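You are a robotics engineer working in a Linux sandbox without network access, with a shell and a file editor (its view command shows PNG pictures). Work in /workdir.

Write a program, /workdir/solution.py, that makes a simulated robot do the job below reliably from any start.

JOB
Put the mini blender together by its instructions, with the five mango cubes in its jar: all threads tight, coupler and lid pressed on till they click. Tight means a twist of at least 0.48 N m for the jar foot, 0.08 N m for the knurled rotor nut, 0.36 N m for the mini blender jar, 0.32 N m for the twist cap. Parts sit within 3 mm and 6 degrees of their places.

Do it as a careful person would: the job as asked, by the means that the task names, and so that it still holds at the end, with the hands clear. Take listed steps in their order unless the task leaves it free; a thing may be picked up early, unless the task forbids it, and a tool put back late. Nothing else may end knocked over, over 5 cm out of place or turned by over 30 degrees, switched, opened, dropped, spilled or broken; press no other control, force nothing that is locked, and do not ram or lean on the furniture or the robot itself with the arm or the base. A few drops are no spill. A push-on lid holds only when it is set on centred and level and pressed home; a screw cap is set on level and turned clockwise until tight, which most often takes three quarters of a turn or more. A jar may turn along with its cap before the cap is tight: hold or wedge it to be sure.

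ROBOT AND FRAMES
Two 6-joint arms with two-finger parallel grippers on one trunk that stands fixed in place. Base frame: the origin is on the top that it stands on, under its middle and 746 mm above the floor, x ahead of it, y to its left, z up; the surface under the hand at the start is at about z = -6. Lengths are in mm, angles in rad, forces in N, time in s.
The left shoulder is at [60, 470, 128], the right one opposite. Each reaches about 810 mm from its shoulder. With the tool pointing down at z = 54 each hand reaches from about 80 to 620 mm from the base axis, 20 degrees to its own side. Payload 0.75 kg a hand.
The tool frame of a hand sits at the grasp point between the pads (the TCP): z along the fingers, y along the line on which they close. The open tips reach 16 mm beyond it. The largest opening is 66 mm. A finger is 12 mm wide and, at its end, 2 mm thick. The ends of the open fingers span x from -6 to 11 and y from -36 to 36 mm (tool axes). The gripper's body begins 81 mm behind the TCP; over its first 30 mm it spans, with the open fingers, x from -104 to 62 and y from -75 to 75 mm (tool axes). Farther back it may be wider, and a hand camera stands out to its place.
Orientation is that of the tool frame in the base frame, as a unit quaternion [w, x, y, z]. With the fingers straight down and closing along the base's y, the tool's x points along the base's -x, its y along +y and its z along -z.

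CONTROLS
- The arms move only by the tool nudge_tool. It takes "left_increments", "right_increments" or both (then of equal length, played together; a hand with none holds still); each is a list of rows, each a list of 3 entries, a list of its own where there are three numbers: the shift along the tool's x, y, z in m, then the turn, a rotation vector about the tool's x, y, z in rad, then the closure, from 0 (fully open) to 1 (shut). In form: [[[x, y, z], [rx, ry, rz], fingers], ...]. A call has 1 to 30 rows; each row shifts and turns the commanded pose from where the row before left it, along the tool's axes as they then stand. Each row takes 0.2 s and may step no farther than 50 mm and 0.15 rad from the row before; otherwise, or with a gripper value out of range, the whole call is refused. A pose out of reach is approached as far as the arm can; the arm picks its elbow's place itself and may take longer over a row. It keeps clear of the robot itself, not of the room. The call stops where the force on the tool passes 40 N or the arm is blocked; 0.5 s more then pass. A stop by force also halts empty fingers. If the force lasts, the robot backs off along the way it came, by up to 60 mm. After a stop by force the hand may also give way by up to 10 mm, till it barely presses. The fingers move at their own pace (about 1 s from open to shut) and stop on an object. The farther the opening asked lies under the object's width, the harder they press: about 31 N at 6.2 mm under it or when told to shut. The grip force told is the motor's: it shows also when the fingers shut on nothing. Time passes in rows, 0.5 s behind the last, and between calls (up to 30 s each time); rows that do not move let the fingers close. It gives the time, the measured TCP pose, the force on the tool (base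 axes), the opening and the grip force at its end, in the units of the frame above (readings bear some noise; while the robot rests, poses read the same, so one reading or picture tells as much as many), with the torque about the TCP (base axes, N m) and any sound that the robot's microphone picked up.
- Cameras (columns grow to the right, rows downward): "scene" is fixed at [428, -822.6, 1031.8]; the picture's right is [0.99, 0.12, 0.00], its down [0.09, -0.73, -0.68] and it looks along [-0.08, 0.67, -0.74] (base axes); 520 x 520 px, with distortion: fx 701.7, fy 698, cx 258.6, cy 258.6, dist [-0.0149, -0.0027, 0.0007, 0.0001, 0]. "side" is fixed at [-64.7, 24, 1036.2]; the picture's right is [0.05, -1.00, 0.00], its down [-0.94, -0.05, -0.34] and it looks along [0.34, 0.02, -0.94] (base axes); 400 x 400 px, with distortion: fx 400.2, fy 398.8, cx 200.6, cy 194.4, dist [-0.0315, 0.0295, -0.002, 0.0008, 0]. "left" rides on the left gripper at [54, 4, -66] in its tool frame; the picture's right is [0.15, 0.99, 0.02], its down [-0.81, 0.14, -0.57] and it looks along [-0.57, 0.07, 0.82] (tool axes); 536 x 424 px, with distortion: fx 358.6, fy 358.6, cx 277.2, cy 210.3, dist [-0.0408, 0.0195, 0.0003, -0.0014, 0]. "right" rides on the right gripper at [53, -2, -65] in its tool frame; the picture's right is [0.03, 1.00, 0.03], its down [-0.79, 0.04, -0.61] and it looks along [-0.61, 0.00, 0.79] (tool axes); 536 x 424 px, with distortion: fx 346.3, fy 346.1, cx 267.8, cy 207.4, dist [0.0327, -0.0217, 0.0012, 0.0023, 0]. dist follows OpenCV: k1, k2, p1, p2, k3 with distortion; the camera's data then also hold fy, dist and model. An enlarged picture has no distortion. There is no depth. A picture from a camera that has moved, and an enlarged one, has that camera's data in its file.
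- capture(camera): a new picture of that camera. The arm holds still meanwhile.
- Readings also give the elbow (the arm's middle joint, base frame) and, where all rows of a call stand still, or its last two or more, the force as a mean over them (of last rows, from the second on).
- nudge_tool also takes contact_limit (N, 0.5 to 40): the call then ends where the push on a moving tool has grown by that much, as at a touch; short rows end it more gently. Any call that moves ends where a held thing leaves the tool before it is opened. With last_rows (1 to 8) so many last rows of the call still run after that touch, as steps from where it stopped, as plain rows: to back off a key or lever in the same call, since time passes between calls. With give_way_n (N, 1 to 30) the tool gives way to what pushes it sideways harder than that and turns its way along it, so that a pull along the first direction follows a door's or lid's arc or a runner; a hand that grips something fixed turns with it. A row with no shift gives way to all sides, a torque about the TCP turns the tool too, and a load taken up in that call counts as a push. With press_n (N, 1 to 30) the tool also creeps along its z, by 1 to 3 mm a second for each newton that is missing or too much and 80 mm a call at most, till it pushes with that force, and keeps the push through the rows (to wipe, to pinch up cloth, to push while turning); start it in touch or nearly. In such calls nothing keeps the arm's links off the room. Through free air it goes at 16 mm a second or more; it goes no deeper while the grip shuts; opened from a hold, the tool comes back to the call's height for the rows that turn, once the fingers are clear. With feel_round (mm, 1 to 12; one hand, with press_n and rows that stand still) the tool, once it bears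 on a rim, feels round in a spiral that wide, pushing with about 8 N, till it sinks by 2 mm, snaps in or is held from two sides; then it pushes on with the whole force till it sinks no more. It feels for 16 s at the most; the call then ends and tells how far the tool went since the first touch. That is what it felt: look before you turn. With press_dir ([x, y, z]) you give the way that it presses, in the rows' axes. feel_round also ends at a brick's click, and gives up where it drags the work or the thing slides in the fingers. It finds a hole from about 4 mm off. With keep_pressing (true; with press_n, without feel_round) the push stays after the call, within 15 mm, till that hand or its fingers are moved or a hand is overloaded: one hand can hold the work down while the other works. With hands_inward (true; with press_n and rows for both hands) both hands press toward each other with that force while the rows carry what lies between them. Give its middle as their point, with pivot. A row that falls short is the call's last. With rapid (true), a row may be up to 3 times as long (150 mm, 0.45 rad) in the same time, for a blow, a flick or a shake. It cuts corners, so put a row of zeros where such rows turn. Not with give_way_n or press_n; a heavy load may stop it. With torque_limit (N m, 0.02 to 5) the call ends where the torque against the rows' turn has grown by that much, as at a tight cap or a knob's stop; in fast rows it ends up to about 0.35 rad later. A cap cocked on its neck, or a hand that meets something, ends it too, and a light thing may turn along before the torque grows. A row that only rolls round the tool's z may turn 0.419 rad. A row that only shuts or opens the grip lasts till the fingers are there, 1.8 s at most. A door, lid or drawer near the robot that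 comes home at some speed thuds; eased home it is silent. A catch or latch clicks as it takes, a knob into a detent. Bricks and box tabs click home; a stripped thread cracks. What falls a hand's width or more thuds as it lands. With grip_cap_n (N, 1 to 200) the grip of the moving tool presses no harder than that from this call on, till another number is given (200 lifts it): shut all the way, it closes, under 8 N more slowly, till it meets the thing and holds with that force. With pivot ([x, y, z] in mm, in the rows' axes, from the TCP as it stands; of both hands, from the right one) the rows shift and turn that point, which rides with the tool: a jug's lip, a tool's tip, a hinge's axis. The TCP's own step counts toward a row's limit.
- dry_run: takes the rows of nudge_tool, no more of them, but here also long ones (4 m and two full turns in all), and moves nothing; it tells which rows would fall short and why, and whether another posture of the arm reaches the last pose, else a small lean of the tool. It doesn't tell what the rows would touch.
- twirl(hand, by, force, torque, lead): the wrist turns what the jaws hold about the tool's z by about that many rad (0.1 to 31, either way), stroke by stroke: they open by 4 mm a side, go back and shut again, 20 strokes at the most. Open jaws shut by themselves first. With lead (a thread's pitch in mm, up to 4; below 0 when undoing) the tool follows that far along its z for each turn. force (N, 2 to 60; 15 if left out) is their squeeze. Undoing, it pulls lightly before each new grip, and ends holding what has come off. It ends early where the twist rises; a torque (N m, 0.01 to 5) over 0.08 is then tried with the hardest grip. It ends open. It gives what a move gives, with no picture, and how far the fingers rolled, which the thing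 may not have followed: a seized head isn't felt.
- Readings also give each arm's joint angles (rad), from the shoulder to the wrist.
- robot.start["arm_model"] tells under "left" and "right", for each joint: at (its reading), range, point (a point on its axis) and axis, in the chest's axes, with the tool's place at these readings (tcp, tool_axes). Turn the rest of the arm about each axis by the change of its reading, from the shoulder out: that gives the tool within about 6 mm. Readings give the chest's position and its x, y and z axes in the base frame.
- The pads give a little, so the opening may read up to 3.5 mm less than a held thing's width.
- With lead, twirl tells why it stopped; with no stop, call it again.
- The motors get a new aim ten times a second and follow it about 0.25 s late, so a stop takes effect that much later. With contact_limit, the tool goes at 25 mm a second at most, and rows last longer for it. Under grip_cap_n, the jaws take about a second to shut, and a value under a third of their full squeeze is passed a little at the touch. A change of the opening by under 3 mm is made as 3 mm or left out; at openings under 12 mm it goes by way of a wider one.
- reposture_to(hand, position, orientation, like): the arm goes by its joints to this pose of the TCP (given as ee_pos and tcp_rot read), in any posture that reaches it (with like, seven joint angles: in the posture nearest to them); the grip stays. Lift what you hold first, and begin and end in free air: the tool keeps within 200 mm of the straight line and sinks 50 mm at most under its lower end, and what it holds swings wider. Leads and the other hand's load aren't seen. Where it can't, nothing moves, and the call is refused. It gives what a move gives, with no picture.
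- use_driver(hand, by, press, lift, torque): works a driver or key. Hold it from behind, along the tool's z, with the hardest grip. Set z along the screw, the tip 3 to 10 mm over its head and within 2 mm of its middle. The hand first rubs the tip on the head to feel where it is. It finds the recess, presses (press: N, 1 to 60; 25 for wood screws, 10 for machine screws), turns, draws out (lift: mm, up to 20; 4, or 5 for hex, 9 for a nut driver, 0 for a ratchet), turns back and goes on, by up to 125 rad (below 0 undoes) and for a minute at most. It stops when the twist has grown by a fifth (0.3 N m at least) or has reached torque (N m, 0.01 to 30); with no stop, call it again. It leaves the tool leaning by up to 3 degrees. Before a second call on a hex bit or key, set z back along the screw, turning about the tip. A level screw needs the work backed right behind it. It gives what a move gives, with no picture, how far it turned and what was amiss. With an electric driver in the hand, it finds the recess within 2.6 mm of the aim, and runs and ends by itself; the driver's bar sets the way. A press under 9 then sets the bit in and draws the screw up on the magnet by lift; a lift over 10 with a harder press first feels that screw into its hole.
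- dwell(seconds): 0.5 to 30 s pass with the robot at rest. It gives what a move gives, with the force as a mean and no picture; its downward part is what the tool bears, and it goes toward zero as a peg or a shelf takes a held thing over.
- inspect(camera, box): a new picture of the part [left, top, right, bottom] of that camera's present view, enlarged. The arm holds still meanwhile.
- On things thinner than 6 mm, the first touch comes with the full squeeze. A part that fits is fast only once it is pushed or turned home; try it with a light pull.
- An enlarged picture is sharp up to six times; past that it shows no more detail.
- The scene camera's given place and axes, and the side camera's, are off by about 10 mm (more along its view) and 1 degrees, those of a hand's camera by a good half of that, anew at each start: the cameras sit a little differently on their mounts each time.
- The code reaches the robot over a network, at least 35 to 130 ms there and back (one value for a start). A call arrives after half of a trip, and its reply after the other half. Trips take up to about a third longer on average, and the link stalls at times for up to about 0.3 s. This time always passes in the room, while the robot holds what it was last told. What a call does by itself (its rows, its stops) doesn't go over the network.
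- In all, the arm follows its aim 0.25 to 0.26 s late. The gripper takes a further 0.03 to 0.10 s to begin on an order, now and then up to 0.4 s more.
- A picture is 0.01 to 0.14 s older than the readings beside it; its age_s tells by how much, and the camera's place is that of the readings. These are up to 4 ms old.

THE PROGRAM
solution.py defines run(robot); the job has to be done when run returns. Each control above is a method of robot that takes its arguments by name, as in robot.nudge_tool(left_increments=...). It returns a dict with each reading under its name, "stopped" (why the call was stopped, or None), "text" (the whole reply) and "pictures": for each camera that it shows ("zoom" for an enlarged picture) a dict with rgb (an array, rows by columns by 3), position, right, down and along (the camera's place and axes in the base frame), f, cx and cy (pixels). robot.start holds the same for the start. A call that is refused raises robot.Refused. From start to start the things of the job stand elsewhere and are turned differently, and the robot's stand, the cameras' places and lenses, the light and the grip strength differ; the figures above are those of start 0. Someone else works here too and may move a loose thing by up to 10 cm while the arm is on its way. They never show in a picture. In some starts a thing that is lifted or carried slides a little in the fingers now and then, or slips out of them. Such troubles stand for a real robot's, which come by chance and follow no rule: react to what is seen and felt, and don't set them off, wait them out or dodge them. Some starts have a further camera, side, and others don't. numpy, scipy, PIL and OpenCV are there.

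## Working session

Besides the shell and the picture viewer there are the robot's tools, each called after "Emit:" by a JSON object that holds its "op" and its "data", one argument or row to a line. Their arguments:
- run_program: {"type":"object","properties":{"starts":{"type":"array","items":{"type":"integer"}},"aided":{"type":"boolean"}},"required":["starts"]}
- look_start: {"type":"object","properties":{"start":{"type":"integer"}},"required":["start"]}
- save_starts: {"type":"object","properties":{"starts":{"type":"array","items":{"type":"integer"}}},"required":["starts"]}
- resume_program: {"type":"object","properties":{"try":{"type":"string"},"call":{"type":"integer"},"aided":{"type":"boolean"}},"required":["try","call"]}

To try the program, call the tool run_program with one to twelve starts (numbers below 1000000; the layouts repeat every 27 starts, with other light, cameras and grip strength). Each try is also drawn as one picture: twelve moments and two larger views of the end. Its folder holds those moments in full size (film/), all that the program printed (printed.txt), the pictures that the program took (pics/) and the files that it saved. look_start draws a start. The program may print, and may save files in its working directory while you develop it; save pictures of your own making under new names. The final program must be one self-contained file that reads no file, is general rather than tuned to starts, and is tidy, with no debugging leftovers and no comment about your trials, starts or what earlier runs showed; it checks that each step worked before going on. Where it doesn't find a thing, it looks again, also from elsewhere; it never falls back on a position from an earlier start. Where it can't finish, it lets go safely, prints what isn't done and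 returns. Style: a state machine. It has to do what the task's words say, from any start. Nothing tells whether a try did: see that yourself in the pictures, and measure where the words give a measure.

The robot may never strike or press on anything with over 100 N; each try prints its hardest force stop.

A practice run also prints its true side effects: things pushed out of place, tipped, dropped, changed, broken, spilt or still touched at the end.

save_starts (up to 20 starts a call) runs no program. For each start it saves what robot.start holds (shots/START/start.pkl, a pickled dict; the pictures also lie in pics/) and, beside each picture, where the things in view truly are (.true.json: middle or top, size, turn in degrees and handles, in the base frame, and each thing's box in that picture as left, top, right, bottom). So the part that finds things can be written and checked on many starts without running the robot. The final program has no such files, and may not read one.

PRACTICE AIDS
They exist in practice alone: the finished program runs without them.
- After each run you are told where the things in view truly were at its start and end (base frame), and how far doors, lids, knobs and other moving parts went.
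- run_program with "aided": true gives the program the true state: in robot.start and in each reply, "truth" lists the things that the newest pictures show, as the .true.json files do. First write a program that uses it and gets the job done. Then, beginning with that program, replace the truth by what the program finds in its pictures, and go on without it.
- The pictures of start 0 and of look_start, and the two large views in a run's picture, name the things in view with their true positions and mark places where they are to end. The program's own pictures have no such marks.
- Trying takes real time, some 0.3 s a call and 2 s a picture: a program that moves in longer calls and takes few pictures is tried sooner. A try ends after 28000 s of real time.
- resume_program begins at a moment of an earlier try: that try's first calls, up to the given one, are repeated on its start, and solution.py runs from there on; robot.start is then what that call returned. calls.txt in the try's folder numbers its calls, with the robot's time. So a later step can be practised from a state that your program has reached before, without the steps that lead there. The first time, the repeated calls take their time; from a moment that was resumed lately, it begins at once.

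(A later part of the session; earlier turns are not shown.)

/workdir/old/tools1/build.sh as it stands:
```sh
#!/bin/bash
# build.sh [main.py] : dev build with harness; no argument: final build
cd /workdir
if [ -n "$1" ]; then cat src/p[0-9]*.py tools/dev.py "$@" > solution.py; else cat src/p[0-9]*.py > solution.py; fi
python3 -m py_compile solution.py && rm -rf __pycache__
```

```bash
cd /workdir && cat src/p50_room* src/p70_plans*
```

```text
# ---------------------------------------------------------------- the room and the ways through it

TRUNK = Block(drum(70, 0, 1100, 12) - 20 * X_AXIS)
TURRET = Block(drum(65, 0, 200, 12))
SIDES = [Block(cuboid((-500, side * 585, 0), (1000, side * 900, 900))) for side in (1, -1)]
TRAYS = Block(cuboid((-500, -900, -100), (1000, 900, 14)))
UNSEEN = Block(cuboid((-500, -900, -100), (1000, 900, 135)))
LEAFLET = Block([(x, y, z) for x, z in ((180, 90), (310, 270), (600, 270), (600, 90)) for y in (-330, 200)])
WORKSPACE = Block(np.vstack([drum(60, 0, 1, 12), drum(140, 70, 360, 12)]))      # of a hand that works on a seat


class Obstacles:
    """Convex bodies at their poses."""

    def __init__(self, bodies):
        faces = [block.faces @ inverse(frame) for block, frame in bodies]
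        self.faces = np.vstack(faces)
        self.firsts = np.cumsum([0] + [len(some) for some in faces[:-1]])

    def gap(self, frame, points):
        """About how far some points, given in a frame, keep from all of them."""
        faces = self.faces @ frame
        return np.maximum.reduceat(faces[:, :3] @ points.T + faces[:, 3:], self.firsts).min()


class Thing:
    """A part and the pose in which it was last seen."""

    def __init__(self, part, frame, score=1.0):
        self.part, self.frame = part, frame
        self.score = score                  # above 0 where it surely is that part

    @property
    def place(self):
        return self.frame[:3, 3]


class Room:
    """The arms, the things around them, and moves that keep clear of these."""

    def __init__(self, link):
        self.arms = [Arm(link, name) for name in HANDS]
        self.other = dict(zip(self.arms, self.arms[::-1]))
        self.cameras = {arm: Camera(arm, self.other[arm]) for arm in self.arms}
        self.survey = Survey(self.arms)
        self.fixtures = [(block, np.eye(4)) for block in SIDES + [TRUNK]]
        self.fixtures += [(TURRET, shift(*arm.shoulder[:2])) for arm in self.arms]
        self.floor = UNSEEN, np.eye(4)
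        self.table = 0.0
        self.base = None
        self.built = []                     # the parts that are together, from the base up
        self.loose = []

    @property
    def scale(self):
        return self.survey.scale

    def nearer_arm(self, point):
        return min(self.arms, key=lambda arm: apart(arm.shoulder, point))

    def seat(self, part):
        return raised(self.base.frame, part.seat * self.scale)

    def stack_shape(self, seated):
        """The round edges of what is built, from its topmost carrier up, about the seat of a part."""
        def lifted(parts, kind):
            return [(r0, z0 + part.seat - seated.seat, r1, z1 + part.seat - seated.seat, *rest)
                    for part in parts for r0, z0, r1, z1, *rest in getattr(part.shape, kind)]

        shown = self.built[max(k for k, part in enumerate(self.built) if part.carries):]
        rings = [(r, z + part.seat - seated.seat, look) for part in shown for r, z, look in part.shape.rings]
        return Shape(lifted(self.built, "walls"), rings, lifted(shown, "flanks"), scale=self.scale,
                     enough=min(shown[0].shape.enough, 0.45))

    def bodies(self, but=None):
        """What stands on the table, but for one thing; the base stands for all that is built."""
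        stack = [(part.swept, self.seat(part)) for part in self.built if but is not self.base]
        return self.fixtures + stack + [(thing.part.body, thing.frame) for thing in self.loose if thing is not but]

    def obstacles(self, arm, more=()):
        return Obstacles([*self.bodies(), self.floor, *self.other[arm].bodies(), *more])

    def travel(self, arm, goal):
        """Take the tool to a pose by the lowest way that keeps clear of everything."""
        obstacles, skin, start = self.obstacles(arm), arm.skin, arm.true_pose(arm.aim)
        ways = []
        for level in range(0, 440, 40):
            path = arm.route([raised(end, level - end[2, 3]) for end in (start, goal) if level > end[2, 3]] + [goal])
            tools = np.array([arm.true_pose(joints) for joints in [arm.aim] + path])
            gaps = np.array([obstacles.gap(tool, skin) for tool in tools])
            wanted = [gaps[end] - 4 + 0.3 * np.linalg.norm((tools - tools[end])[:, :3, 3], axis=1) for end in (0, -1)]
            ways.append(((gaps - np.minimum(np.minimum(*wanted), 30)).min(), path))
            if ways[-1][0] > 0:
                break
        to_spare, path = max(ways, key=lambda way: way[0])
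        #D log('travel', arm.name, apply(goal, TIP), 'level', level, 'spare', round(to_spare), len(path))
        if to_spare < -18:
            raise Trouble("there is no clear way")
        arm.go(path)
        arm.anchor()

    def park(self, arm, roll=0.0):
        side = np.sign(arm.shoulder[1])
        self.travel(arm, tool_at(arm.shoulder + [250, -70 * side, 170], tool_axes(roll - 0.3 * side)))

    def face(self, arm, point, distance, lean=0.0, roll=0.0, avoid=()):
        """Bring an arm's camera to look at a point, from as near to the stance asked as it can."""
        camera, obstacles, skin = self.cameras[arm], self.obstacles(arm, avoid), arm.skin
        changes = product(np.arange(-1, 1.01, 0.1), np.arange(-1.2, 1.21, 0.4), np.arange(-1.2, 1.21, 0.3),
                          (0, 0.15, -0.15, 0.3, 0.6))
        for leaning, rolling, around, farther in sorted(changes, key=lambda c: np.abs(c) @ [1, 0.4, 0.6, 1.3]):
            azimuth = bearing(point - arm.shoulder) + around
            axes = rot(-(lean + leaning) * heading(azimuth + np.pi / 2)) @ tool_axes(azimuth + roll + rolling)
            sight = apply(camera.mount, distance * (1 + farther) * unit(np.array([0, -0.2, 1])))
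            tool = pose(axes, point - axes @ sight)
            if arm.leeway(tool) > 0 and obstacles.gap(tool, skin) > 25:
                #D log('face', arm.name, point, distance, np.array([lean, roll]), np.array([leaning, rolling, around, farther]))
                self.travel(arm, tool)
                return camera
        raise Trouble("there is no place to look from")


# ---------------------------------------------------------------- choosing grips

LEANS = sorted(np.arange(-10, 11) / 10, key=lambda lean: abs(lean - 0.01))
NOTCH = np.pi / 36                          # the step by which turns are planned


class Hold:
    """One arm's grip on a part, at a lean and a turn about the part."""

    def __init__(self, arm, part, grip, lean, scale):
        self.arm, self.part, self.grip, self.lean = arm, part, grip, lean
        self.tool, self.opening = grip.hold(lean, scale)                # the tool's pose on the part
        self.loose = grip.loosened(self.opening)
        self.way = ((part.height - grip.tip) * scale + 20) / np.cos(lean)      # back along the fingers, to be clear

    def about(self, angle):
        hold = copy(self)
        hold.tool = spin(angle) @ self.tool
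        return hold

    def is_shut_on_part(self):
        if self.grip.inside:
            return self.opening - 9 < self.arm.opening < min(self.opening + 9, OPENING - 0.7)
        return max(self.opening - 4.5, 2.5) < self.arm.opening < self.opening + 3


class Planner:
    """Chooses holds that the arms reach and that have room."""

    def __init__(self, room):
        self.room = room
        self.body = np.vstack([block.skin for block in HAND_BODY])

    def holds(self, part, arms):
        """The ways to hold a part, the most upright first."""
        holds = [Hold(arm, part, grip, lean, self.room.scale) for lean in LEANS for grip in part.grips for arm in arms]
        return [hold for hold in holds if hold.lean >= hold.grip.least_lean and hold.loose > 12]

    def strokes(self, hold, frame, rise=0.0):
        """For each notch of a hold's turn about a part on the blender, how many notches on it is still possible."""
        arm, obstacles = hold.arm, Obstacles(self.room.bodies())
        tools = [frame @ spin(k * NOTCH) @ hold.tool for k in range(72)]
        possible = [min(arm.leeway(tool), arm.leeway(raised(tool, rise)), arm.leeway(backed(tool, hold.way))) > 0
                    and obstacles.gap(tool, self.body) > 8 for tool in tools]
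        return np.array([np.argmin(np.roll(possible, -k - 1)[::-1]) for k in range(72)])

    def stroke(self, arm, centre, most, step=NOTCH):
        """The tool's poses on a clockwise turn from where it is, as far as it can go."""
        start, tools = arm.true_pose(arm.aim), []
        things, other_hand, skin = Obstacles(self.room.bodies()), Obstacles(self.room.other[arm].bodies()), arm.skin
        for angle in np.arange(step, most, step):
            tool = turned(start, centre, angle)
            if arm.leeway(tool) < -0.03 or things.gap(tool, self.body) < 5 or other_hand.gap(tool, skin) < 0:
                break
            tools.append(tool)
        return tools

    @staticmethod
    def merit(hold, notches, turn):
        return min(notches * NOTCH, turn + 0.4) - 1.5 * abs(hold.lean) - 0.5 * hold.part.grips.index(hold.grip)

    def for_picking(self, thing):
        """The best hold for taking a loose thing up and bringing it to its seat."""
        room, part, best = self.room, thing.part, (-np.inf, None)
        around, below = Obstacles(room.bodies(but=thing)), Obstacles(room.bodies() + [room.floor])
        for hold in self.holds(part, room.arms):
            blind = 1 - room.cameras[hold.arm].covers(drum(0.7 * part.girth, 0, 0), hold.tool)
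            drawback = 2 * blind + 2 * (hold.arm is not room.nearer_arm(thing.place))
            if self.merit(hold, 72, part.turn) - drawback < best[0] or apart(hold.arm.shoulder, thing.place) > 720:
                continue
            notches = 72 if part is CUBE else self.strokes(hold, room.seat(part), part.entry + 4).max()
            for option in [hold.about(np.radians(yaw)) for yaw in hold.grip.yaws if notches]:
                tool = thing.frame @ option.tool
                tools = tool, backed(tool, hold.way), raised(tool, 30)
                leeway = min(hold.arm.leeway(tool) for tool in tools)
                if leeway > 0:
                    skin = np.vstack([finger.skin for finger in fingers(hold.loose)])
                    gap = min(min(around.gap(tool, skin), below.gap(tool, self.body) - 8) for tool in tools)
                    merit = self.merit(hold, notches, part.turn) - drawback
                    merit += 0.5 * min(leeway - 0.5, 0) + 0.15 * min(gap - 9, 0)
                    best = max(best, (merit, option), key=lambda item: item[0]) if gap > -3 else best
        if not best[1]:
            raise Trouble("no hand gets at it")
        #D log('plan', part.name, best[1].arm.name, 'lean', best[1].lean, 'merit', round(best[0], 2))
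        return best[1]

    def for_placing(self, hold):
        """The turn with which a held part is best set on its seat: with room to screw, and in the other hand's view."""
        part, seat = hold.part, self.room.seat(hold.part)
        notches = self.strokes(hold, seat, part.entry + 4)
        sight = unit((self.room.other[hold.arm].frame - seat)[:2, 3])

        def merit(k):
            tool = seat @ spin(k * NOTCH) @ hold.tool
            return (self.merit(hold, notches[k], part.turn) + min(hold.arm.leeway(tool), 0.3)
                    - 18 / part.girth * abs(tool[:2, 1] @ sight))

        if not notches.any():
            raise Trouble("its seat is out of reach")
        return spin(max(np.flatnonzero(notches), key=merit) * NOTCH)

    def for_turning(self, part, frame, turn):
        """The best hold for turning a part on the blender by an angle."""
        options = [(self.merit(hold, notches[yaw // 5], turn), hold, yaw) for hold in self.holds(part, self.room.arms)
                   for notches in [self.strokes(hold, frame)] for yaw in hold.grip.yaws if notches[yaw // 5] > 2]
        if not options:
            raise Trouble("no hand gets at it")
        _, hold, yaw = max(options, key=lambda option: option[0])
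        #D log('plan turn', part.name, hold.arm.name, 'lean', hold.lean, 'grip', hold.grip.width, 'merit', _)
        return hold.about(np.radians(yaw))

    def for_steadying(self, part, turner, tools):
        """The other hand's hold on a part under the one being turned, clear of most of the turning hand's poses."""
        room, seat, options = self.room, self.room.seat(part), []
        turning = [Obstacles([(block, tool) for block in HAND_BODY + fingers(turner.loose)]) for tool in tools[::2]]
        for lean in (-0.9, -1.1, -1.3):
            hold = Hold(room.other[turner.arm], part, part.grips[0], lean, room.scale)
            skin = np.vstack([self.body] + [finger.skin for finger in fingers(hold.opening)])
            for k in np.flatnonzero(self.strokes(hold, seat)):
                option = hold.about(k * NOTCH)
                gaps = np.minimum.accumulate([hand.gap(seat @ option.tool, skin) for hand in turning])
                if gaps[0] > 0:
                    options.append((np.clip(gaps, -1, 8).sum() + hold.arm.leeway(seat @ option.tool) + lean, option))
        if not options:
            raise Trouble(f"the other hand does not get at the {part.name}")
        return max(options, key=lambda option: option[0])[1]

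    def for_filling(self, arm, opening):
        """The hold that reaches farthest into the jar with the fingers opened so far."""
        seat = self.room.seat(JAR)
        options = [hold.about(bearing(seat[:3, 3] - arm.shoulder)) for hold in self.holds(JAR, [arm])
                   if hold.opening > opening + 8]
        for hold in sorted(options, key=lambda hold: hold.grip.tip):
            if min(arm.leeway(backed(seat @ hold.tool, way)) for way in (0, hold.way + 15)) > 0:
                return hold
        raise Trouble("the jar is out of reach")
```

```bash
cd /workdir && cat src/p40_survey* src/p60_finder*
```

```text
# ---------------------------------------------------------------- the hand cameras and self-calibration

class Camera:
    """The camera that rides on an arm."""

    def __init__(self, arm, other_arm):
        self.arm, self.other_arm = arm, other_arm
        self.lens = View(arm.link.robot.start["pictures"][arm.name])
        self.given = inverse(arm.read_pose) @ self.lens.frame       # its pose in the tool frame, as told
        self.mount = self.given
        self.errors = np.zeros(6)
        self.joints = arm.joints                                    # at its last picture

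    def place(self, joints, errors=None, arm_errors=None):
        return self.arm.true_pose(joints, arm_errors) @ motion(self.errors if errors is None else errors) @ self.mount

    def covers(self, points, tool):
        """The share of some points that lie within its picture with the tool at a pose."""
        self.lens.frame = tool @ self.mount
        return self.lens.sees(points).mean()

    def look(self, points=None):
        """A new view: the whole picture, or the part around some points, enlarged."""
        if points is None:
            picture = self.arm.link.call("capture", camera=self.arm.name)["pictures"][self.arm.name]
        else:
            picture = self.arm.link.call("inspect", camera=self.arm.name, box=self.box(points))["pictures"]["zoom"]
        view = View(picture)
        self.joints = self.arm.backward(view.frame @ inverse(self.given))
        view.frame = self.place(self.joints)
        view.blockers = self.arm.bodies()[:2] + self.other_arm.bodies()
        return view

    def box(self, points):
        self.lens.frame = self.place(self.arm.joints)
        size = self.lens.size
        pixels = np.clip(self.lens.pixels(points), 0, size)
        half = size / 2 * np.clip((np.ptp(pixels, axis=0) / size).max(), 1 / 6, 1)
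        middle = np.clip((pixels.min(0) + pixels.max(0)) / 2, half, size - half)
        return [int(round(edge)) for edge in np.r_[middle - half, middle + half]]

    def look_for(self, shape, guess, radius, tilt=0.01, any_turn=False, behind=()):
        """Where a shape is near a guess. If it is not seen there, the estimate has no support and tells nothing."""
        points = apply(guess, shape.points)
        if self.covers(points, self.arm.frame) > 0.25:
            if any_turn:
                points = apply(guess, drum(shape.radius, 0, shape.points[:, 2].max()))
            view = self.look(np.vstack([points + margin for margin in ball(0, radius + 3)]))
            view.blockers += behind
            found = match(view, shape, guess, radius, tilt, any_turn)
            #D seen(self, view, shape, guess, found, radius, tilt, any_turn)
            if found.support > shape.enough:
                return found
        return Estimate(guess, [1e3] * 6)

    def find_mount(self):
        """Place the camera by the outline of the open fingers; returns the covariance left, or None."""
        view = self.look()
        view.frame, view.blockers = self.given, []
        outline, spread = fingers_outline(self.arm.opening), np.array([5, 5, 8, 0.007, 0.007, 0.007])
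        depths = [shift(*depth * view.frame[:3, 2]) for depth in np.arange(-27, 28, 3)]
        starts = search(view, outline, depths, grid(18, 1) @ view.frame[:3, :3].T, 1, 0.03, 6)
        fits = [fit(view, outline, start, spread, anchor=np.eye(4)) for _, start in starts]
        frame, information, support, _ = max(fits, key=lambda found: found[2])
        #D log('mount', self.arm.name, round(support, 2), frame[:3, 3]); draw(view, [(outline, frame)], 'mount')
        if support < 0.88:
            return None
        self.mount = inverse(frame) @ self.given
        return np.linalg.inv(information / 4 + np.diag(spread ** -2.0)) + np.diag([0.3, 0.1, 0.3, 0, 0, 0]) ** 2


class Survey:
    """Least squares over sightings of upright parts, for the errors of the arms and cameras,
    the size of the parts and the places where they stand."""

    def __init__(self, arms):
        self.sightings, self.slots = [], {}
        self.values, self.expected, self.prior = np.zeros(0), np.zeros(0), np.zeros((0, 0))
        self.unknown("scale", [1.0], np.diag([0.025]) ** 2)
        for arm in arms:
            self.unknown(arm, np.zeros(9), np.diag([0.014, 0.008, 0.01, 0.05, 0.05, 0.05, 3, 3, 2]) ** 2)

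    def unknown(self, key, value, covariance):
        self.slots[key] = len(self.values) + np.arange(len(value))
        self.values, self.expected = np.r_[self.values, value], np.r_[self.expected, value]
        self.prior = block_diag(self.prior, np.linalg.inv(covariance))

    def __getitem__(self, key):
        return self.values[self.slots[key]]

    @property
    def scale(self):
        return self["scale"][0]

    @staticmethod
    def misfit(sighting, values):
        """How far a sighted part is from standing upright at its landmark."""
        seen = sighting["seen"]
        camera = sighting["camera"].place(sighting["joints"], values[4:10], values[10:])
        frame = camera @ pose(seen[:3, :3], seen[:3, 3] * values[0])
        return np.r_[frame[:3, 3] - values[1:4], -frame[1, 2], frame[0, 2]]

    def linearise(self, sighting):
        values = self.values[sighting["slots"]]
        here = self.misfit(sighting, values)
        sighting["rates"] = np.array([self.misfit(sighting, values + 1e-5 * axis) - here
                                      for axis in np.eye(len(values))]).T / 1e-5

    def add(self, landmark, camera, found):
        """Take in what a camera has just seen; False if it does not agree with the sightings so far."""
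        if landmark not in self.slots:
            self.unknown(landmark, found.place, np.eye(3) * 100 ** 2)
        seen, noise = inverse(camera.place(camera.joints)) @ found.frame, found.doubt[:5, :5]
        slots = np.concatenate([self.slots[key] for key in ("scale", landmark, camera, camera.arm)])
        sighting = dict(camera=camera, joints=camera.joints, slots=slots, weight=np.linalg.inv(noise),
                        seen=pose(seen[:3, :3], seen[:3, 3] / self.scale))
        self.linearise(sighting)
        doubt = np.linalg.inv(self.normal_equations()[0])[np.ix_(slots, slots)]
        misfit = self.misfit(sighting, self.values[slots])
        if misfit @ np.linalg.solve(sighting["rates"] @ doubt @ sighting["rates"].T + noise, misfit) > 40:
            return False
        self.sightings.append(sighting)
        self.solve()
        self.linearise(sighting)
        return True

    def normal_equations(self):
        matrix, pull = self.prior.copy(), self.prior @ (self.expected - self.values)
        for sighting in self.sightings:
            slots, rates = sighting["slots"], sighting["rates"]
            misfit = self.misfit(sighting, self.values[slots])
            weight = sighting["weight"] / np.sqrt(1 + misfit @ sighting["weight"] @ misfit / 10)
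            matrix[np.ix_(slots, slots)] += rates.T @ weight @ rates
            pull[slots] -= rates.T @ weight @ misfit
        return matrix, pull

    def solve(self):
        for _ in range(4):
            self.values = self.values + np.linalg.solve(*self.normal_equations())
        for key in self.slots:
            if isinstance(key, (Arm, Camera)):
                key.errors = self[key]


# ---------------------------------------------------------------- finding the parts

SWEEP = [((x, side * y), side * roll)       # spots of the table, and the hand's roll to look at them with
         for x, y, roll in ((330, 270, 0), (400, 190, 2.6), (210, 300, 0), (190, 170, 0), (60, 270, 0),
                            (430, 340, -2.6), (300, 410, 1.3), (520, 200, -2.6), (300, 120, 1.3))
         for side in (-1, 1)]


def red_patch(view):
    """The middle of the largest red patch in a picture, if there is one."""
    colours = cv2.GaussianBlur(view.colours, (0, 0), 2)
    red = (np.log(colours[..., 0] / colours[..., 1]) > 0.5).astype(np.uint8)
    _, _, stats, middles = cv2.connectedComponentsWithStats(red)
    areas = stats[1:, cv2.CC_STAT_AREA]
    return middles[1 + areas.argmax()] if areas.max(initial=0) > 1500 else None


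class Finder:
    """Keeps the room's knowledge of where things stand up to date."""

    def __init__(self, room):
        self.room = room

    def find_mounts(self):
        room = self.room
        for arm, camera in room.cameras.items():
            for roll in (0, 1, -1, 2, -2):
                room.park(arm, roll)
                doubt = camera.find_mount()
                if doubt is not None:
                    room.survey.unknown(camera, np.zeros(6), doubt)
                    break
            else:
                raise Trouble(f"the {arm.name} camera does not make out its fingers")

    def find_base(self, arm):
        """Look for the base by its colour, and then for the top of what is built."""
        room = self.room
        middle = room.base.place if room.base else np.array([350.0, 0, 0])
        for aside in ((0, 0, 0), (-70, 0, 0), (0, 120, 0), (0, -120, 0)):
            camera = room.face(arm, middle + aside + 90 * UP, 380, 0.1)
            view = camera.look()
            pixel = red_patch(view)
            if pixel is None:
                continue
            guess = shift(*view.on_level(pixel, room.table + 35)[:2], room.table)
            room.built = room.built or [BASE]
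            found = camera.look_for(room.stack_shape(BASE), guess, 60, 0.1)
            if found.support:
                top = apply(found.frame, room.stack_shape(BASE).points.mean(0) * UP)
                room.base = Thing(BASE, shift(*top[:2], found.place[2]))
                return
        raise Trouble("the base is not to be seen")

    def sight(self, arm, thing, stance, radius=14, tilt=0.02):
        """Look at a thing from a stance: a distance, a lean and a roll."""
        camera = self.room.face(arm, thing.place + 0.8 * thing.part.height * UP, *stance)
        shape = thing.part.shape.sized(self.room.scale)
        found = camera.look_for(shape, thing.frame, radius, tilt, any_turn=True)
        return camera.look_for(shape, found.frame, 6, tilt) if found.support and radius > 20 else found

    def calibrate_on(self, arm, thing, stance, radius):
        """Add a sighting of an upright, round thing to the survey; False if it is not where it was."""
        room = self.room
        found = self.sight(arm, thing, stance, radius, 0.2)
        if found.support < 0.62 or not room.survey.add(thing, room.cameras[arm], found):
            #D log('survey: no', arm.name, thing.part.name, found.support)
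            return False
        thing.frame = shift(*room.survey[thing])
        #D log('survey', arm.name, thing.part.name, round(found.support, 2), off(thing.part, thing.frame), round(room.scale, 4), np.degrees(arm.errors[:6]), arm.errors[6:])
        return True

    def survey_base(self, arm):
        """Calibrate an arm by looking at the base from several stances."""
        count = 0
        for stance in 2 * [(230, 0.4, 0), (200, 0.45, 2.5), (180, 0.35, 1), (190, 0.55, -1.3), (180, 0.35, -2.5)]:
            if self.calibrate_on(arm, self.room.base, stance, 45 if count < 3 else 18):
                count += 1
            else:
                self.find_base(arm)
            if count == 5:
                return
        raise Trouble(f"the {arm.name} arm could not be calibrated")

    def locate(self, thing):
        """Measure a loose thing from two sides. If it is not there, it is struck from the list."""
        arm = self.room.nearer_arm(thing.place)
        known, count = Estimate(thing.frame, [30, 30, 8, 0.002, 0.002, 1]), 0
        for roll in (-1, 1, 0):
            found = self.sight(arm, thing, (150 + 2 * thing.part.girth, 0.05, roll))
            known, count = known.refined(found), count + bool(found.support)
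            thing.frame = upright(known.frame)
            if count == 2:
                #D log('located', thing.part.name, off(thing.part, thing.frame))
                return True
        self.room.loose.remove(thing)
        return False

    def lacks(self, part, needed):
        return sum(thing.part is part and thing.score > 0 for thing in self.room.loose) < needed.count(part)

    def rivals(self, part, place):
        """The known things that leave a part no room at a place."""
        return [thing for thing in self.room.loose + [self.room.base]
                if apart(place, thing.place) < 0.65 * (part.girth + thing.part.girth)]

    def hints(self, view, centre, part, count):
        """Poses at which a picture of the table may show a part, with the support for them."""
        shape, shifts = part.landmark.sized(self.room.scale), grid(300, 3)
        guesses = [shift(*centre + level * UP) @ spin(turn) for level in part.levels
                   for turn in np.unique(np.arange(5) * shape.period / 5)]
        for _, start in search(view, shape, guesses, shifts[view.sees(centre + shifts)], 3, count=count):
            frame, _, support, trace = fit(view, shape, start, [4, 4, 4, 0.01, 0.01, 0.3 if shape.period else 1e-4], 5)
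            if trace.share > 0.8 - part.girth / 130 and support > 0.66 * part.sure:
                yield support / part.sure, part, frame

    def scan(self, spot, roll, needed):
        """Look for the parts that are still lacking around one spot of the table."""
        room, centre = self.room, np.r_[spot, self.room.table]
        camera = room.face(room.nearer_arm(centre), centre + 30 * UP, 330, 0.15 * abs(roll), roll)
        view = camera.look()
        hints = [hint for part in dict.fromkeys(needed) if self.lacks(part, needed)
                 for hint in self.hints(view, centre, part, 7 if part in (CUBE, NUT) else 3)]
        #D scanned(view, centre, hints)
        for _, part, frame in sorted(hints, key=lambda hint: -hint[0]):
            if not self.lacks(part, needed) or any(rival.score > 0 for rival in self.rivals(part, frame[:3, 3])):
                continue
            found = camera.look_for(part.shape.sized(room.scale), frame, 8, any_turn=True)
            frame = upright(Estimate(frame, [9, 9, 4, 0.002, 0.002, 1]).refined(found).frame)
            thing, rivals = Thing(part, frame, found.support - part.sure), self.rivals(part, frame[:3, 3])
            #D log('hint', part.name, round(_ * part.sure, 2), round(found.support, 2), off(part, frame))
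            if thing.score > max([-0.1] + [rival.score for rival in rivals]):
                room.loose = [other for other in room.loose if other not in rivals] + [thing]

    def take_stock(self, needed, first=()):
        """Search the table, beginning at some spots, till these parts are found for sure."""
        for spot, roll in [*product(first, (0, 1.5, -2.6)), *SWEEP]:
            if any(self.lacks(part, needed) for part in needed):
                self.scan(spot, roll, needed)
```

```bash
cd /workdir && cat tools/dev.py tools/build.sh tools/show.sh; cat tools/trace.py
```

```text
# ---------------------------------------------------------------- DEV HARNESS (not in the final program)
import pickle, sys, os, types, time, builtins, traceback
np.set_printoptions(precision=2,suppress=True,linewidth=240)
TRUE={BASE:'mini blender base',COUPLER:'drive coupler',FOOT:'jar foot',ROTOR:'four-winged rotor',NUT:'knurled rotor nut',RING:'sealing ring',JAR:'mini blender jar',LID:'mini blender lid',CAP:'twist cap',CUBE:'mango cube'}
TW=[]; SPY=None; LOGF=None; RESUME=None; STOP=None; FIX=None; T0=time.time()
class Done(Exception): pass
def log(*a):
    if LOGF is None: return builtins.print(*a)
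    builtins.print(f'[{SPY.n}]',*a,file=LOGF,flush=True)
def print(*a,**k):
    builtins.print(*a,**k)
    if LOGF: log('!!',*a)
class Spy:
    def __init__(s,robot,n=0):
        s.r=robot; s.start=robot.start; s.Refused=robot.Refused; s.n=n; s.truth={}; s.cubes=[]; s.note(robot.start); s.f=open('log.pkl','wb'); s.v=open('views.pkl','wb'); s.pics=0; s.t=0
    def note(s,r):
        for t in r.get('truth') or []:
            s.truth[t['name']]=t
            if t['name']=='mango cube': s.cubes=[c for c in s.cubes if np.linalg.norm(np.subtract(c['centre'],t['centre']))>12]+[t]
    def __getattr__(s,name):
        def f(**k):
            r=getattr(s.r,name)(**k); s.n+=1; s.note(r); s.pics+=name in('inspect','capture'); s.t=r.get('time_s',s.t)
            pickle.dump((s.n,name,k,{a:b for a,b in r.items() if a not in('pictures','text')}),s.f); s.f.flush()
            known=('time_s','left_','right_','chest','truth','pictures','text','stopped','left joints','right joints','stops so far','head pan')
            ex={a:b for a,b in r.items() if not a.startswith(known)}
            if r['stopped'] or (ex and name not in('inspect','capture')): log('   >>',name,r['stopped'] or '',ex or '')
            return r
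        return f
def true_frame(t):
    c=np.array(t['centre'],float); c[2]-=t['size'][2]/2; y=np.radians(t['yaw']); c[2]=(c[2]+t['foot_top_z'][0])/2
    if t['name']=='mini blender jar': c-=heading(y)*(t['size'][0]-t['size'][1])/2
    return pose(rot(y*UP),c)
def off(part,frame):
    T=SPY.cubes if part is CUBE else [SPY.truth[TRUE[part]]] if TRUE[part] in SPY.truth else []
    if not T: return f'at {frame[:3,3].round(1)}'
    return f'at {frame[:3,3].round(1)} off {min((frame[:3,3]-true_frame(t)[:3,3] for t in T),key=np.linalg.norm).round(1)}'
def truly(part):
    t,b=SPY.truth.get(TRUE[part]),SPY.truth.get(TRUE[BASE])
    if not t or not b: return ''
    l=SPY.truth.get(TRUE[LID]) if part is CAP else None
    return f"TRUE {((true_frame(t)-true_frame(b))[:3,3]-part.seat*JOB.room.scale*UP).round(1)} yaw {t['yaw']:.0f} tilt {t['tilt']} base yaw {b['yaw']:.0f} tilt {b['tilt']} {b['centre'][:2]}"+(f" lid yaw {l['yaw']:.0f}" if l else '')
def measured(job,expected,own,other,part,seat):
    rel=lambda a,b:f'{(a.place-b.place).round(1)}({a.support:.2f})' if a.support else '--'
    log('  measure',job.part.name,'rel',(part.place-seat.place).round(1),'tilt',np.degrees(part.frame[:2,2]).round(1),'| moved',(part.place-expected.place).round(1),'own',rel(own[0],part),rel(own[1],seat),'other',rel(other[0],part),rel(other[1],seat),truly(job.part))
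def named(o):
    for k,v in globals().items():
        if v is o: return k
class _P(pickle.Pickler):
    def persistent_id(s,o):
        if o is SPY: return 'robot'
        if isinstance(o,(type,types.FunctionType)) and globals().get(o.__name__) is o and o.__module__==_P.__module__: return o.__name__
        if isinstance(o,(Part,Block)): return named(o)
        if isinstance(o,np.ndarray) and o.size>100000: return 'None'
class _U(pickle.Unpickler):
    def persistent_load(s,p): return SPY if p=='robot' else globals().get(p)
def keep(view,**k):
    B=[(b.faces,f) if isinstance(b,Block) else (b,f) for b,f in view.blockers]
    _P(SPY.v).dump(dict(n=SPY.n,pic=SPY.pics-1,frame=view.frame,blockers=B,truth=dict(SPY.truth),cubes=SPY.cubes,state=STATE,part=JOB.to_do and JOB.part,built=list(JOB.room.built),scale=JOB.room.scale,**k)); SPY.v.flush()
def seen(camera,view,shape,guess,found,radius,tilt,any_turn):
    kind=[p for p in TRUE if p.shape.rings is shape.rings and p.shape.lumps is shape.lumps]
    keep(view,kind=kind[0] if kind else None,shape=None if kind else shape,guess=guess,found=found,args=(radius,tilt,any_turn),hand=camera.arm.name)
    if found.support<shape.enough: log('   unseen',camera.arm.name,kind[0].name if kind else 'stack',round(found.support,2))
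def scanned(view,centre,hints): keep(view,kind='scan',centre=centre,hints=hints)
def draw(view,items,name): pass
def enter(job,state):
    global JOB,STATE
    JOB=job; STATE=state.__name__
    os.makedirs('ck',exist_ok=True)
    if not os.path.exists(f'ck/{SPY.n}.pkl'):
        with open(f'ck/{SPY.n}.pkl','wb') as f: _P(f).dump((job,state.__name__))
    tag=f"{job.part.name if job.to_do else ''}:{STATE}"
    log('==',tag,f'sim {SPY.t:.0f}s real {time.time()-T0:.0f}s cpu {time.process_time():.0f}s')
    if STOP and STOP in tag and SPY.n>(RESUME[1] if RESUME else 0): raise Done
def run(robot):
    global SPY,LOGF
    LOGF=open('dev.txt','w'); SPY=Spy(robot,RESUME[1] if RESUME else 0)
    if RESUME:
        job,state=_U(open(f'/workdir/runs/{RESUME[0]}/ck/{RESUME[1]}.pkl','rb')).load()
        if FIX: state=FIX(job) or state
    else: job,state=Job(SPY),'calibrate'
    try: job.work(getattr(job,state))
    except Done: pass
    except Exception: log(traceback.format_exc()); raise
#!/bin/bash
# build.sh final | build.sh ["python lines appended to the dev build"]
cd /workdir
if [ "$1" = final ]; then cat src/p[0-9]*.py | grep -v '^ *#D ' > solution.py
else (cat src/p[0-9]*.py | sed 's/^\( *\)#D /\1/'; cat tools/dev.py; printf '%s\n' "$@") > solution.py; fi
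python3 -m py_compile solution.py && rm -rf __pycache__
#!/bin/bash
# show.sh run [from [to]] : the dev log without travel/face lines
awk -v a=${2:-0} -v b=${3:-99999} '{n=substr($1,2)+0; if(!($0~/^\[[0-9]+\]/) || (n>=a && n<=b)) print}' /workdir/runs/$1/dev.txt | grep -v -e '\] travel' -e '\] face' -e 'go_on' | sed -E 's/ +/ /g; s/stopped in row ([0-9]+) \([a-z]+ hand\): the torque grew by the amount asked/TORQUE@\1/; s/; the commanded pose is now the measured one//; s/\[ /[/g; s/ \]/]/g; s/\. / /g; s/\.\]/]/g; s/ real [0-9]+s cpu [0-9]+s//; s/\.0,/,/; s/\.0\]/]/'
# trace.py run from to : readings per call
exec(open('/workdir/tools/lib.py').read())
r,a,b=sys.argv[1],int(sys.argv[2]),int(sys.argv[3])
ck=max(int(os.path.basename(f)[:-4]) for f in glob.glob(rundir(r)+'/ck/*.pkl') if int(os.path.basename(f)[:-4])<=a)
job=loadck(r,ck); print('base',job.room.base.place)
for n,name,k,rep in readlog(r):
    if a<=n<=b and name=='nudge_tool':
        job.link.readings.update(rep); arm=[x for x in job.room.arms if x.name+'_increments' in k][0]
        print(n,arm.name[0],len(k[arm.name+'_increments']),'tip',(apply(arm.frame,TIP)-job.room.base.place).round(1),'q',arm.joints,'F',arm.reading('wrist_force').round(0),'M',arm.reading('torque'),'op',arm.opening,(rep['stopped'] or '')[25:60])
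```

```bash
cd /workdir && tools/show.sh 049_start34 | grep -n -e '==' -e '!!' | awk -F'sim' '{print $1}' | tr '\n' ' ' | cut -c1-6000
```

```text
1:[0] == coupler:calibrate  14:[41] == coupler:take_stock  44:[85] == coupler:find  46:[89] == coupler:pick  51:[100] == coupler:place  60:[151] == coupler:press  64:[153] == coupler:check  66:[160] == jar foot:find  68:[164] == jar foot:pick  73:[178] == jar foot:place  86:[219] == jar foot:screw  89:[221] == jar foot:tighten  91:[263] == jar foot:regrip  97:[279] == jar foot:screw  100:[281] == jar foot:tighten  102:[300] == jar foot:check  105:[307] == rotor:find  107:[311] == rotor:pick  112:[320] == rotor:place  119:[361] !! rotor, place: it does not go in 120:[361] == rotor:recover  122:[365] == rotor:place  133:[392] == rotor:lay  134:[392] == rotor:check  136:[399] == rotor nut:find  138:[404] == rotor nut:pick  143:[415] == rotor nut:place  149:[437] == rotor nut:screw  151:[441] == rotor nut:regrip  156:[457] == rotor nut:screw  158:[461] == rotor nut:regrip  163:[476] == rotor nut:screw  165:[480] == rotor nut:regrip  170:[507] == rotor nut:screw  172:[511] == rotor nut:regrip  177:[527] == rotor nut:screw  179:[531] == rotor nut:regrip  184:[548] == rotor nut:screw  186:[552] == rotor nut:regrip  190:[575] !! rotor nut, regrip: the fingers met something 191:[575] == rotor nut:recover  192:[575] == rotor nut:regrip  197:[596] == rotor nut:screw  199:[600] == rotor nut:regrip  204:[615] == rotor nut:screw  207:[617] == rotor nut:tighten  209:[625] == rotor nut:check  211:[632] == sealing ring:find  213:[637] == sealing ring:pick  218:[649] == sealing ring:place  223:[667] == sealing ring:lay  224:[667] == sealing ring:check  226:[674] == jar:find  228:[678] == jar:pick  233:[688] == jar:place  244:[737] == jar:screw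  247:[739] == jar:tighten  249:[776] == jar:regrip  254:[791] == jar:screw  256:[795] == jar:regrip  261:[813] == jar:screw  264:[815] == jar:tighten  266:[854] == jar:check  268:[860] == mango cube:find  270:[864] == mango cube:pick  275:[876] == mango cube:fill  277:[887] == mango cube:find  279:[891] == mango cube:pick  284:[903] == mango cube:fill  286:[914] == mango cube:find  288:[918] == mango cube:pick  293:[929] == mango cube:fill  295:[941] == mango cube:find  297:[946] == mango cube:pick  302:[961] == mango cube:fill  304:[973] == mango cube:find  306:[977] == mango cube:pick  311:[987] == mango cube:fill  313:[999] == lid:find  315:[1003] == lid:pick  320:[1012] == lid:place  327:[1032] == lid:press  332:[1035] == lid:check  334:[1042] == twist cap:find  336:[1046] == twist cap:pick  341:[1057] == twist cap:place  348:[1086] == twist cap:screw  352:[1100] == twist cap:regrip  357:[1120] == twist cap:screw  362:[1129] == twist cap:tighten  364:[1151] == twist cap:check  366:[1161] == :finish  367:[1163] !! The blender is together. 
```

```bash
cd /workdir && for r in 34 0 5 7 9 11; do echo "--- $r"; tools/show.sh 049_start$r | grep -e ' tight' | cut -c1-420; done
```

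```text
--- 34
[263] not tight [(0.16, 21), (0.15, 23), (0.19, 24), (0.17, 26), (0.16, 26), (0.2, 27), (0.19, 29), (0.18, 30), (0.19, 32), (0.18, 33), (0.16, 34), (0.15, 35), (0.18, 37), (0.15, 38), (0.09, 39), (0.09, 40), (0.17, 41), (0.16, 43), (0.17, 44), (0.16, 45), (0.16, 46), (0.17, 48), (0.14, 48), (0.16, 50), (0.17, 51), (0.15, 52), (0.15, 53), (0.15, 55), (0.16, 56), (0.13, 57), (0.16, 59), (0.12, 60), (0.13, 61), (0.18, 6
[300] tight [(0.21, 73), (0.31, 75), (0.34, 75), (0.36, 76), (0.32, 77), (0.41, 78), (0.43, 80), (0.47, 81), (0.48, 82), (0.55, 83), (0.52, 85), (0.54, 86), (0.53, 87), (0.53, 88), (0.58, 89), (0.6, 90), (0.6, 91), (0.76, 92)] 62.6 TRUE [0 0 -1.9] yaw -144 tilt 0 base yaw 177 tilt 0 [293, -11]
[625] tight [(0.07, 2360), (0.13, 2361), (0.12, 2362), (0.1, 2364), (0.12, 2365), (0.1, 2366), (0.17, 2367)] 17.0 TRUE [0 0 -0.3] yaw -38 tilt 0 base yaw 177 tilt 0 [293, -10]
[776] not tight [(0.16, 8), (0.18, 10), (0.2, 11), (0.18, 13), (0.17, 14), (0.12, 15), (0.16, 16), (0.15, 18), (0.12, 19), (0.13, 20), (0.09, 22), (0.14, 23), (0.11, 25), (0.18, 25), (0.15, 27), (0.16, 28), (0.18, 29), (0.16, 31), (0.13, 31), (0.14, 32), (0.16, 34), (0.12, 35), (0.12, 37), (0.15, 38), (0.11, 39), (0.1, 40), (0.12, 42), (0.1, 43), (0.1, 44), (0.13, 45), (0.12, 46), (0.1, 48), (0.12, 49), (0.11, 51), (
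[854] tight [(0.15, 237), (0.13, 238), (0.1, 240), (0.12, 240), (0.09, 243), (0.12, 243), (0.09, 245), (0.17, 246), (0.14, 247), (0.07, 249), (0.11, 249), (0.14, 251), (0.12, 252), (0.14, 254), (0.12, 255), (0.15, 256), (0.13, 257), (0.14, 258), (0.1, 260), (0.06, 261), (0.08, 262), (0.11, 264), (0.08, 265), (0.09, 266), (0.09, 268), (0.13, 269), (0.12, 270), (0.1, 271), (0.12, 273), (0.12, 274), (0.1, 275), (0.11, 2
[1151] tight [(0.21, 53), (0.22, 55), (0.17, 56), (0.23, 57), (0.25, 58), (0.25, 60), (0.24, 61), (0.29, 62), (0.33, 63), (0.33, 64), (0.33, 65), (0.38, 66), (0.37, 68), (0.38, 69), (0.44, 70), (0.43, 72), (0.42, 73), (0.41, 74), (0.46, 75), (0.43, 76), (0.65, 77)] 7.8 TRUE [0 0 0.2] yaw -135 tilt 0 base yaw 170 tilt 0 [297, -17] lid yaw -121
--- 0
[322] not tight [(0.22, 15), (0.2, 16), (0.21, 17), (0.25, 19), (0.16, 20), (0.13, 21), (0.22, 22), (0.12, 23), (0.25, 24), (0.21, 26), (0.21, 27), (0.22, 28), (0.18, 29), (0.22, 31), (0.22, 31), (0.17, 34), (0.19, 35), (0.17, 36), (0.21, 37), (0.19, 38), (0.16, 39), (0.18, 41), (0.2, 42), (0.18, 43), (0.15, 44), (0.19, 46), (0.2, 47), (0.1, 48), (0.21, 49), (0.16, 50), (0.15, 51), (0.11, 53), (0.17, 54), (0.15, 55),
[376] tight [(0.19, 66), (0.22, 68), (0.22, 69), (0.22, 70), (0.23, 71), (0.27, 72), (0.33, 73), (0.33, 74), (0.4, 76), (0.42, 77), (0.4, 78), (0.43, 79), (0.52, 80), (0.5, 81), (0.54, 83), (0.51, 84), (0.57, 85), (0.61, 86), (0.64, 87), (0.56, 88), (0.62, 90), (0.58, 91), (0.59, 92), (0.63, 93), (0.78, 94)] 63.7 TRUE [0 0 -2] yaw -143 tilt 0 base yaw 28 tilt 0 [421, 70]
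[839] tight [(0.16, 2348), (0.23, 2349), (0.24, 2350)] 18.2 TRUE [0 0 -0.2] yaw -32 tilt 0 base yaw 29 tilt 0 [423, 68]
--- 5
[252] tight [(0.26, 92), (0.11, 93), (0.25, 94), (0.33, 94), (0.45, 95), (0.52, 96), (0.55, 97), (0.59, 98), (0.55, 100), (0.56, 101), (0.55, 102), (0.56, 104), (0.53, 104), (0.56, 106), (0.56, 107), (0.58, 108), (0.61, 109), (0.46, 111), (0.48, 113), (0.61, 113), (0.57, 114), (0.77, 115)] 63.7 TRUE [0 0 -1.5] yaw -127 tilt 0 base yaw -42 tilt 0 [345, 66]
[510] tight [(0.1, 2387), (0.02, 2389), (0.17, 2389)] 17.1 TRUE [0 0 0.7] yaw -2 tilt 0 base yaw -43 tilt 0 [345, 66]
--- 7
[245] not tight [(0.14, 29), (0.2, 31), (0.19, 32), (0.19, 33), (0.17, 34), (0.16, 35), (0.16, 36), (0.24, 38), (0.22, 39), (0.16, 41), (0.15, 42), (0.15, 43), (0.17, 44), (0.19, 45), (0.15, 47), (0.18, 48), (0.14, 49), (0.19, 50), (0.14, 51), (0.15, 53), (0.1, 54), (0.15, 55), (0.17, 56), (0.14, 58), (0.17, 59), (0.19, 60), (0.14, 62), (0.14, 63), (0.14, 64), (0.2, 65), (0.21, 67), (0.21, 67), (0.24, 69), (0.27, 70)
[279] tight [(-0.14, 81), (0.34, 81), (0.42, 82), (0.47, 83), (0.43, 84), (0.46, 86), (0.52, 87), (0.54, 88), (0.55, 89), (0.51, 90), (0.53, 92), (0.59, 92), (0.56, 94), (0.69, 94), (0.77, 95)] 62.9 TRUE [0 0 -1.9] yaw -144 tilt 0 base yaw 177 tilt 0 [294, -10]
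[589] tight [(0.12, 2291), (0.13, 2292), (0.17, 2293)] 17.7 TRUE [0 0 -0.2] yaw -94 tilt 0 base yaw 177 tilt 0 [294, -10]
--- 9
[194] tight [(0.19, 69), (0.22, 69), (0.27, 71), (0.3, 72), (0.32, 73), (0.35, 75), (0.37, 76), (0.45, 77), (0.4, 78), (0.44, 79), (0.49, 80), (0.47, 82), (0.53, 83), (0.56, 84), (0.52, 85), (0.62, 86), (0.6, 87), (0.58, 89), (0.59, 90), (0.59, 91), (0.61, 92), (0.64, 93), (0.7, 94), (0.81, 94)] 63.1 TRUE [0 0 -1.6] yaw -132 tilt 0 base yaw -163 tilt 0 [343, -31]
[525] tight [(0.09, 2363), (0.12, 2364), (0.15, 2365), (0.15, 2367), (0.14, 2368), (0.13, 2369), (0.18, 2370)] 17.7 TRUE [0 0 -0.3] yaw -135 tilt 0 base yaw -163 tilt 0 [343, -31]
--- 11
[237] tight [(0.43, 84), (0.57, 84), (0.6, 86), (0.57, 87), (0.6, 88), (0.59, 90), (0.63, 90), (0.77, 91)] 58.8 TRUE [1 0 -1.3] yaw -90 tilt 0 base yaw -119 tilt 0 [375, 8]
[740] tight [(0.18, 2350), (0.28, 2351)] 16.7 TRUE [0 0 0.4] yaw -12 tilt 0 base yaw -120 tilt 0 [374, 8]
```

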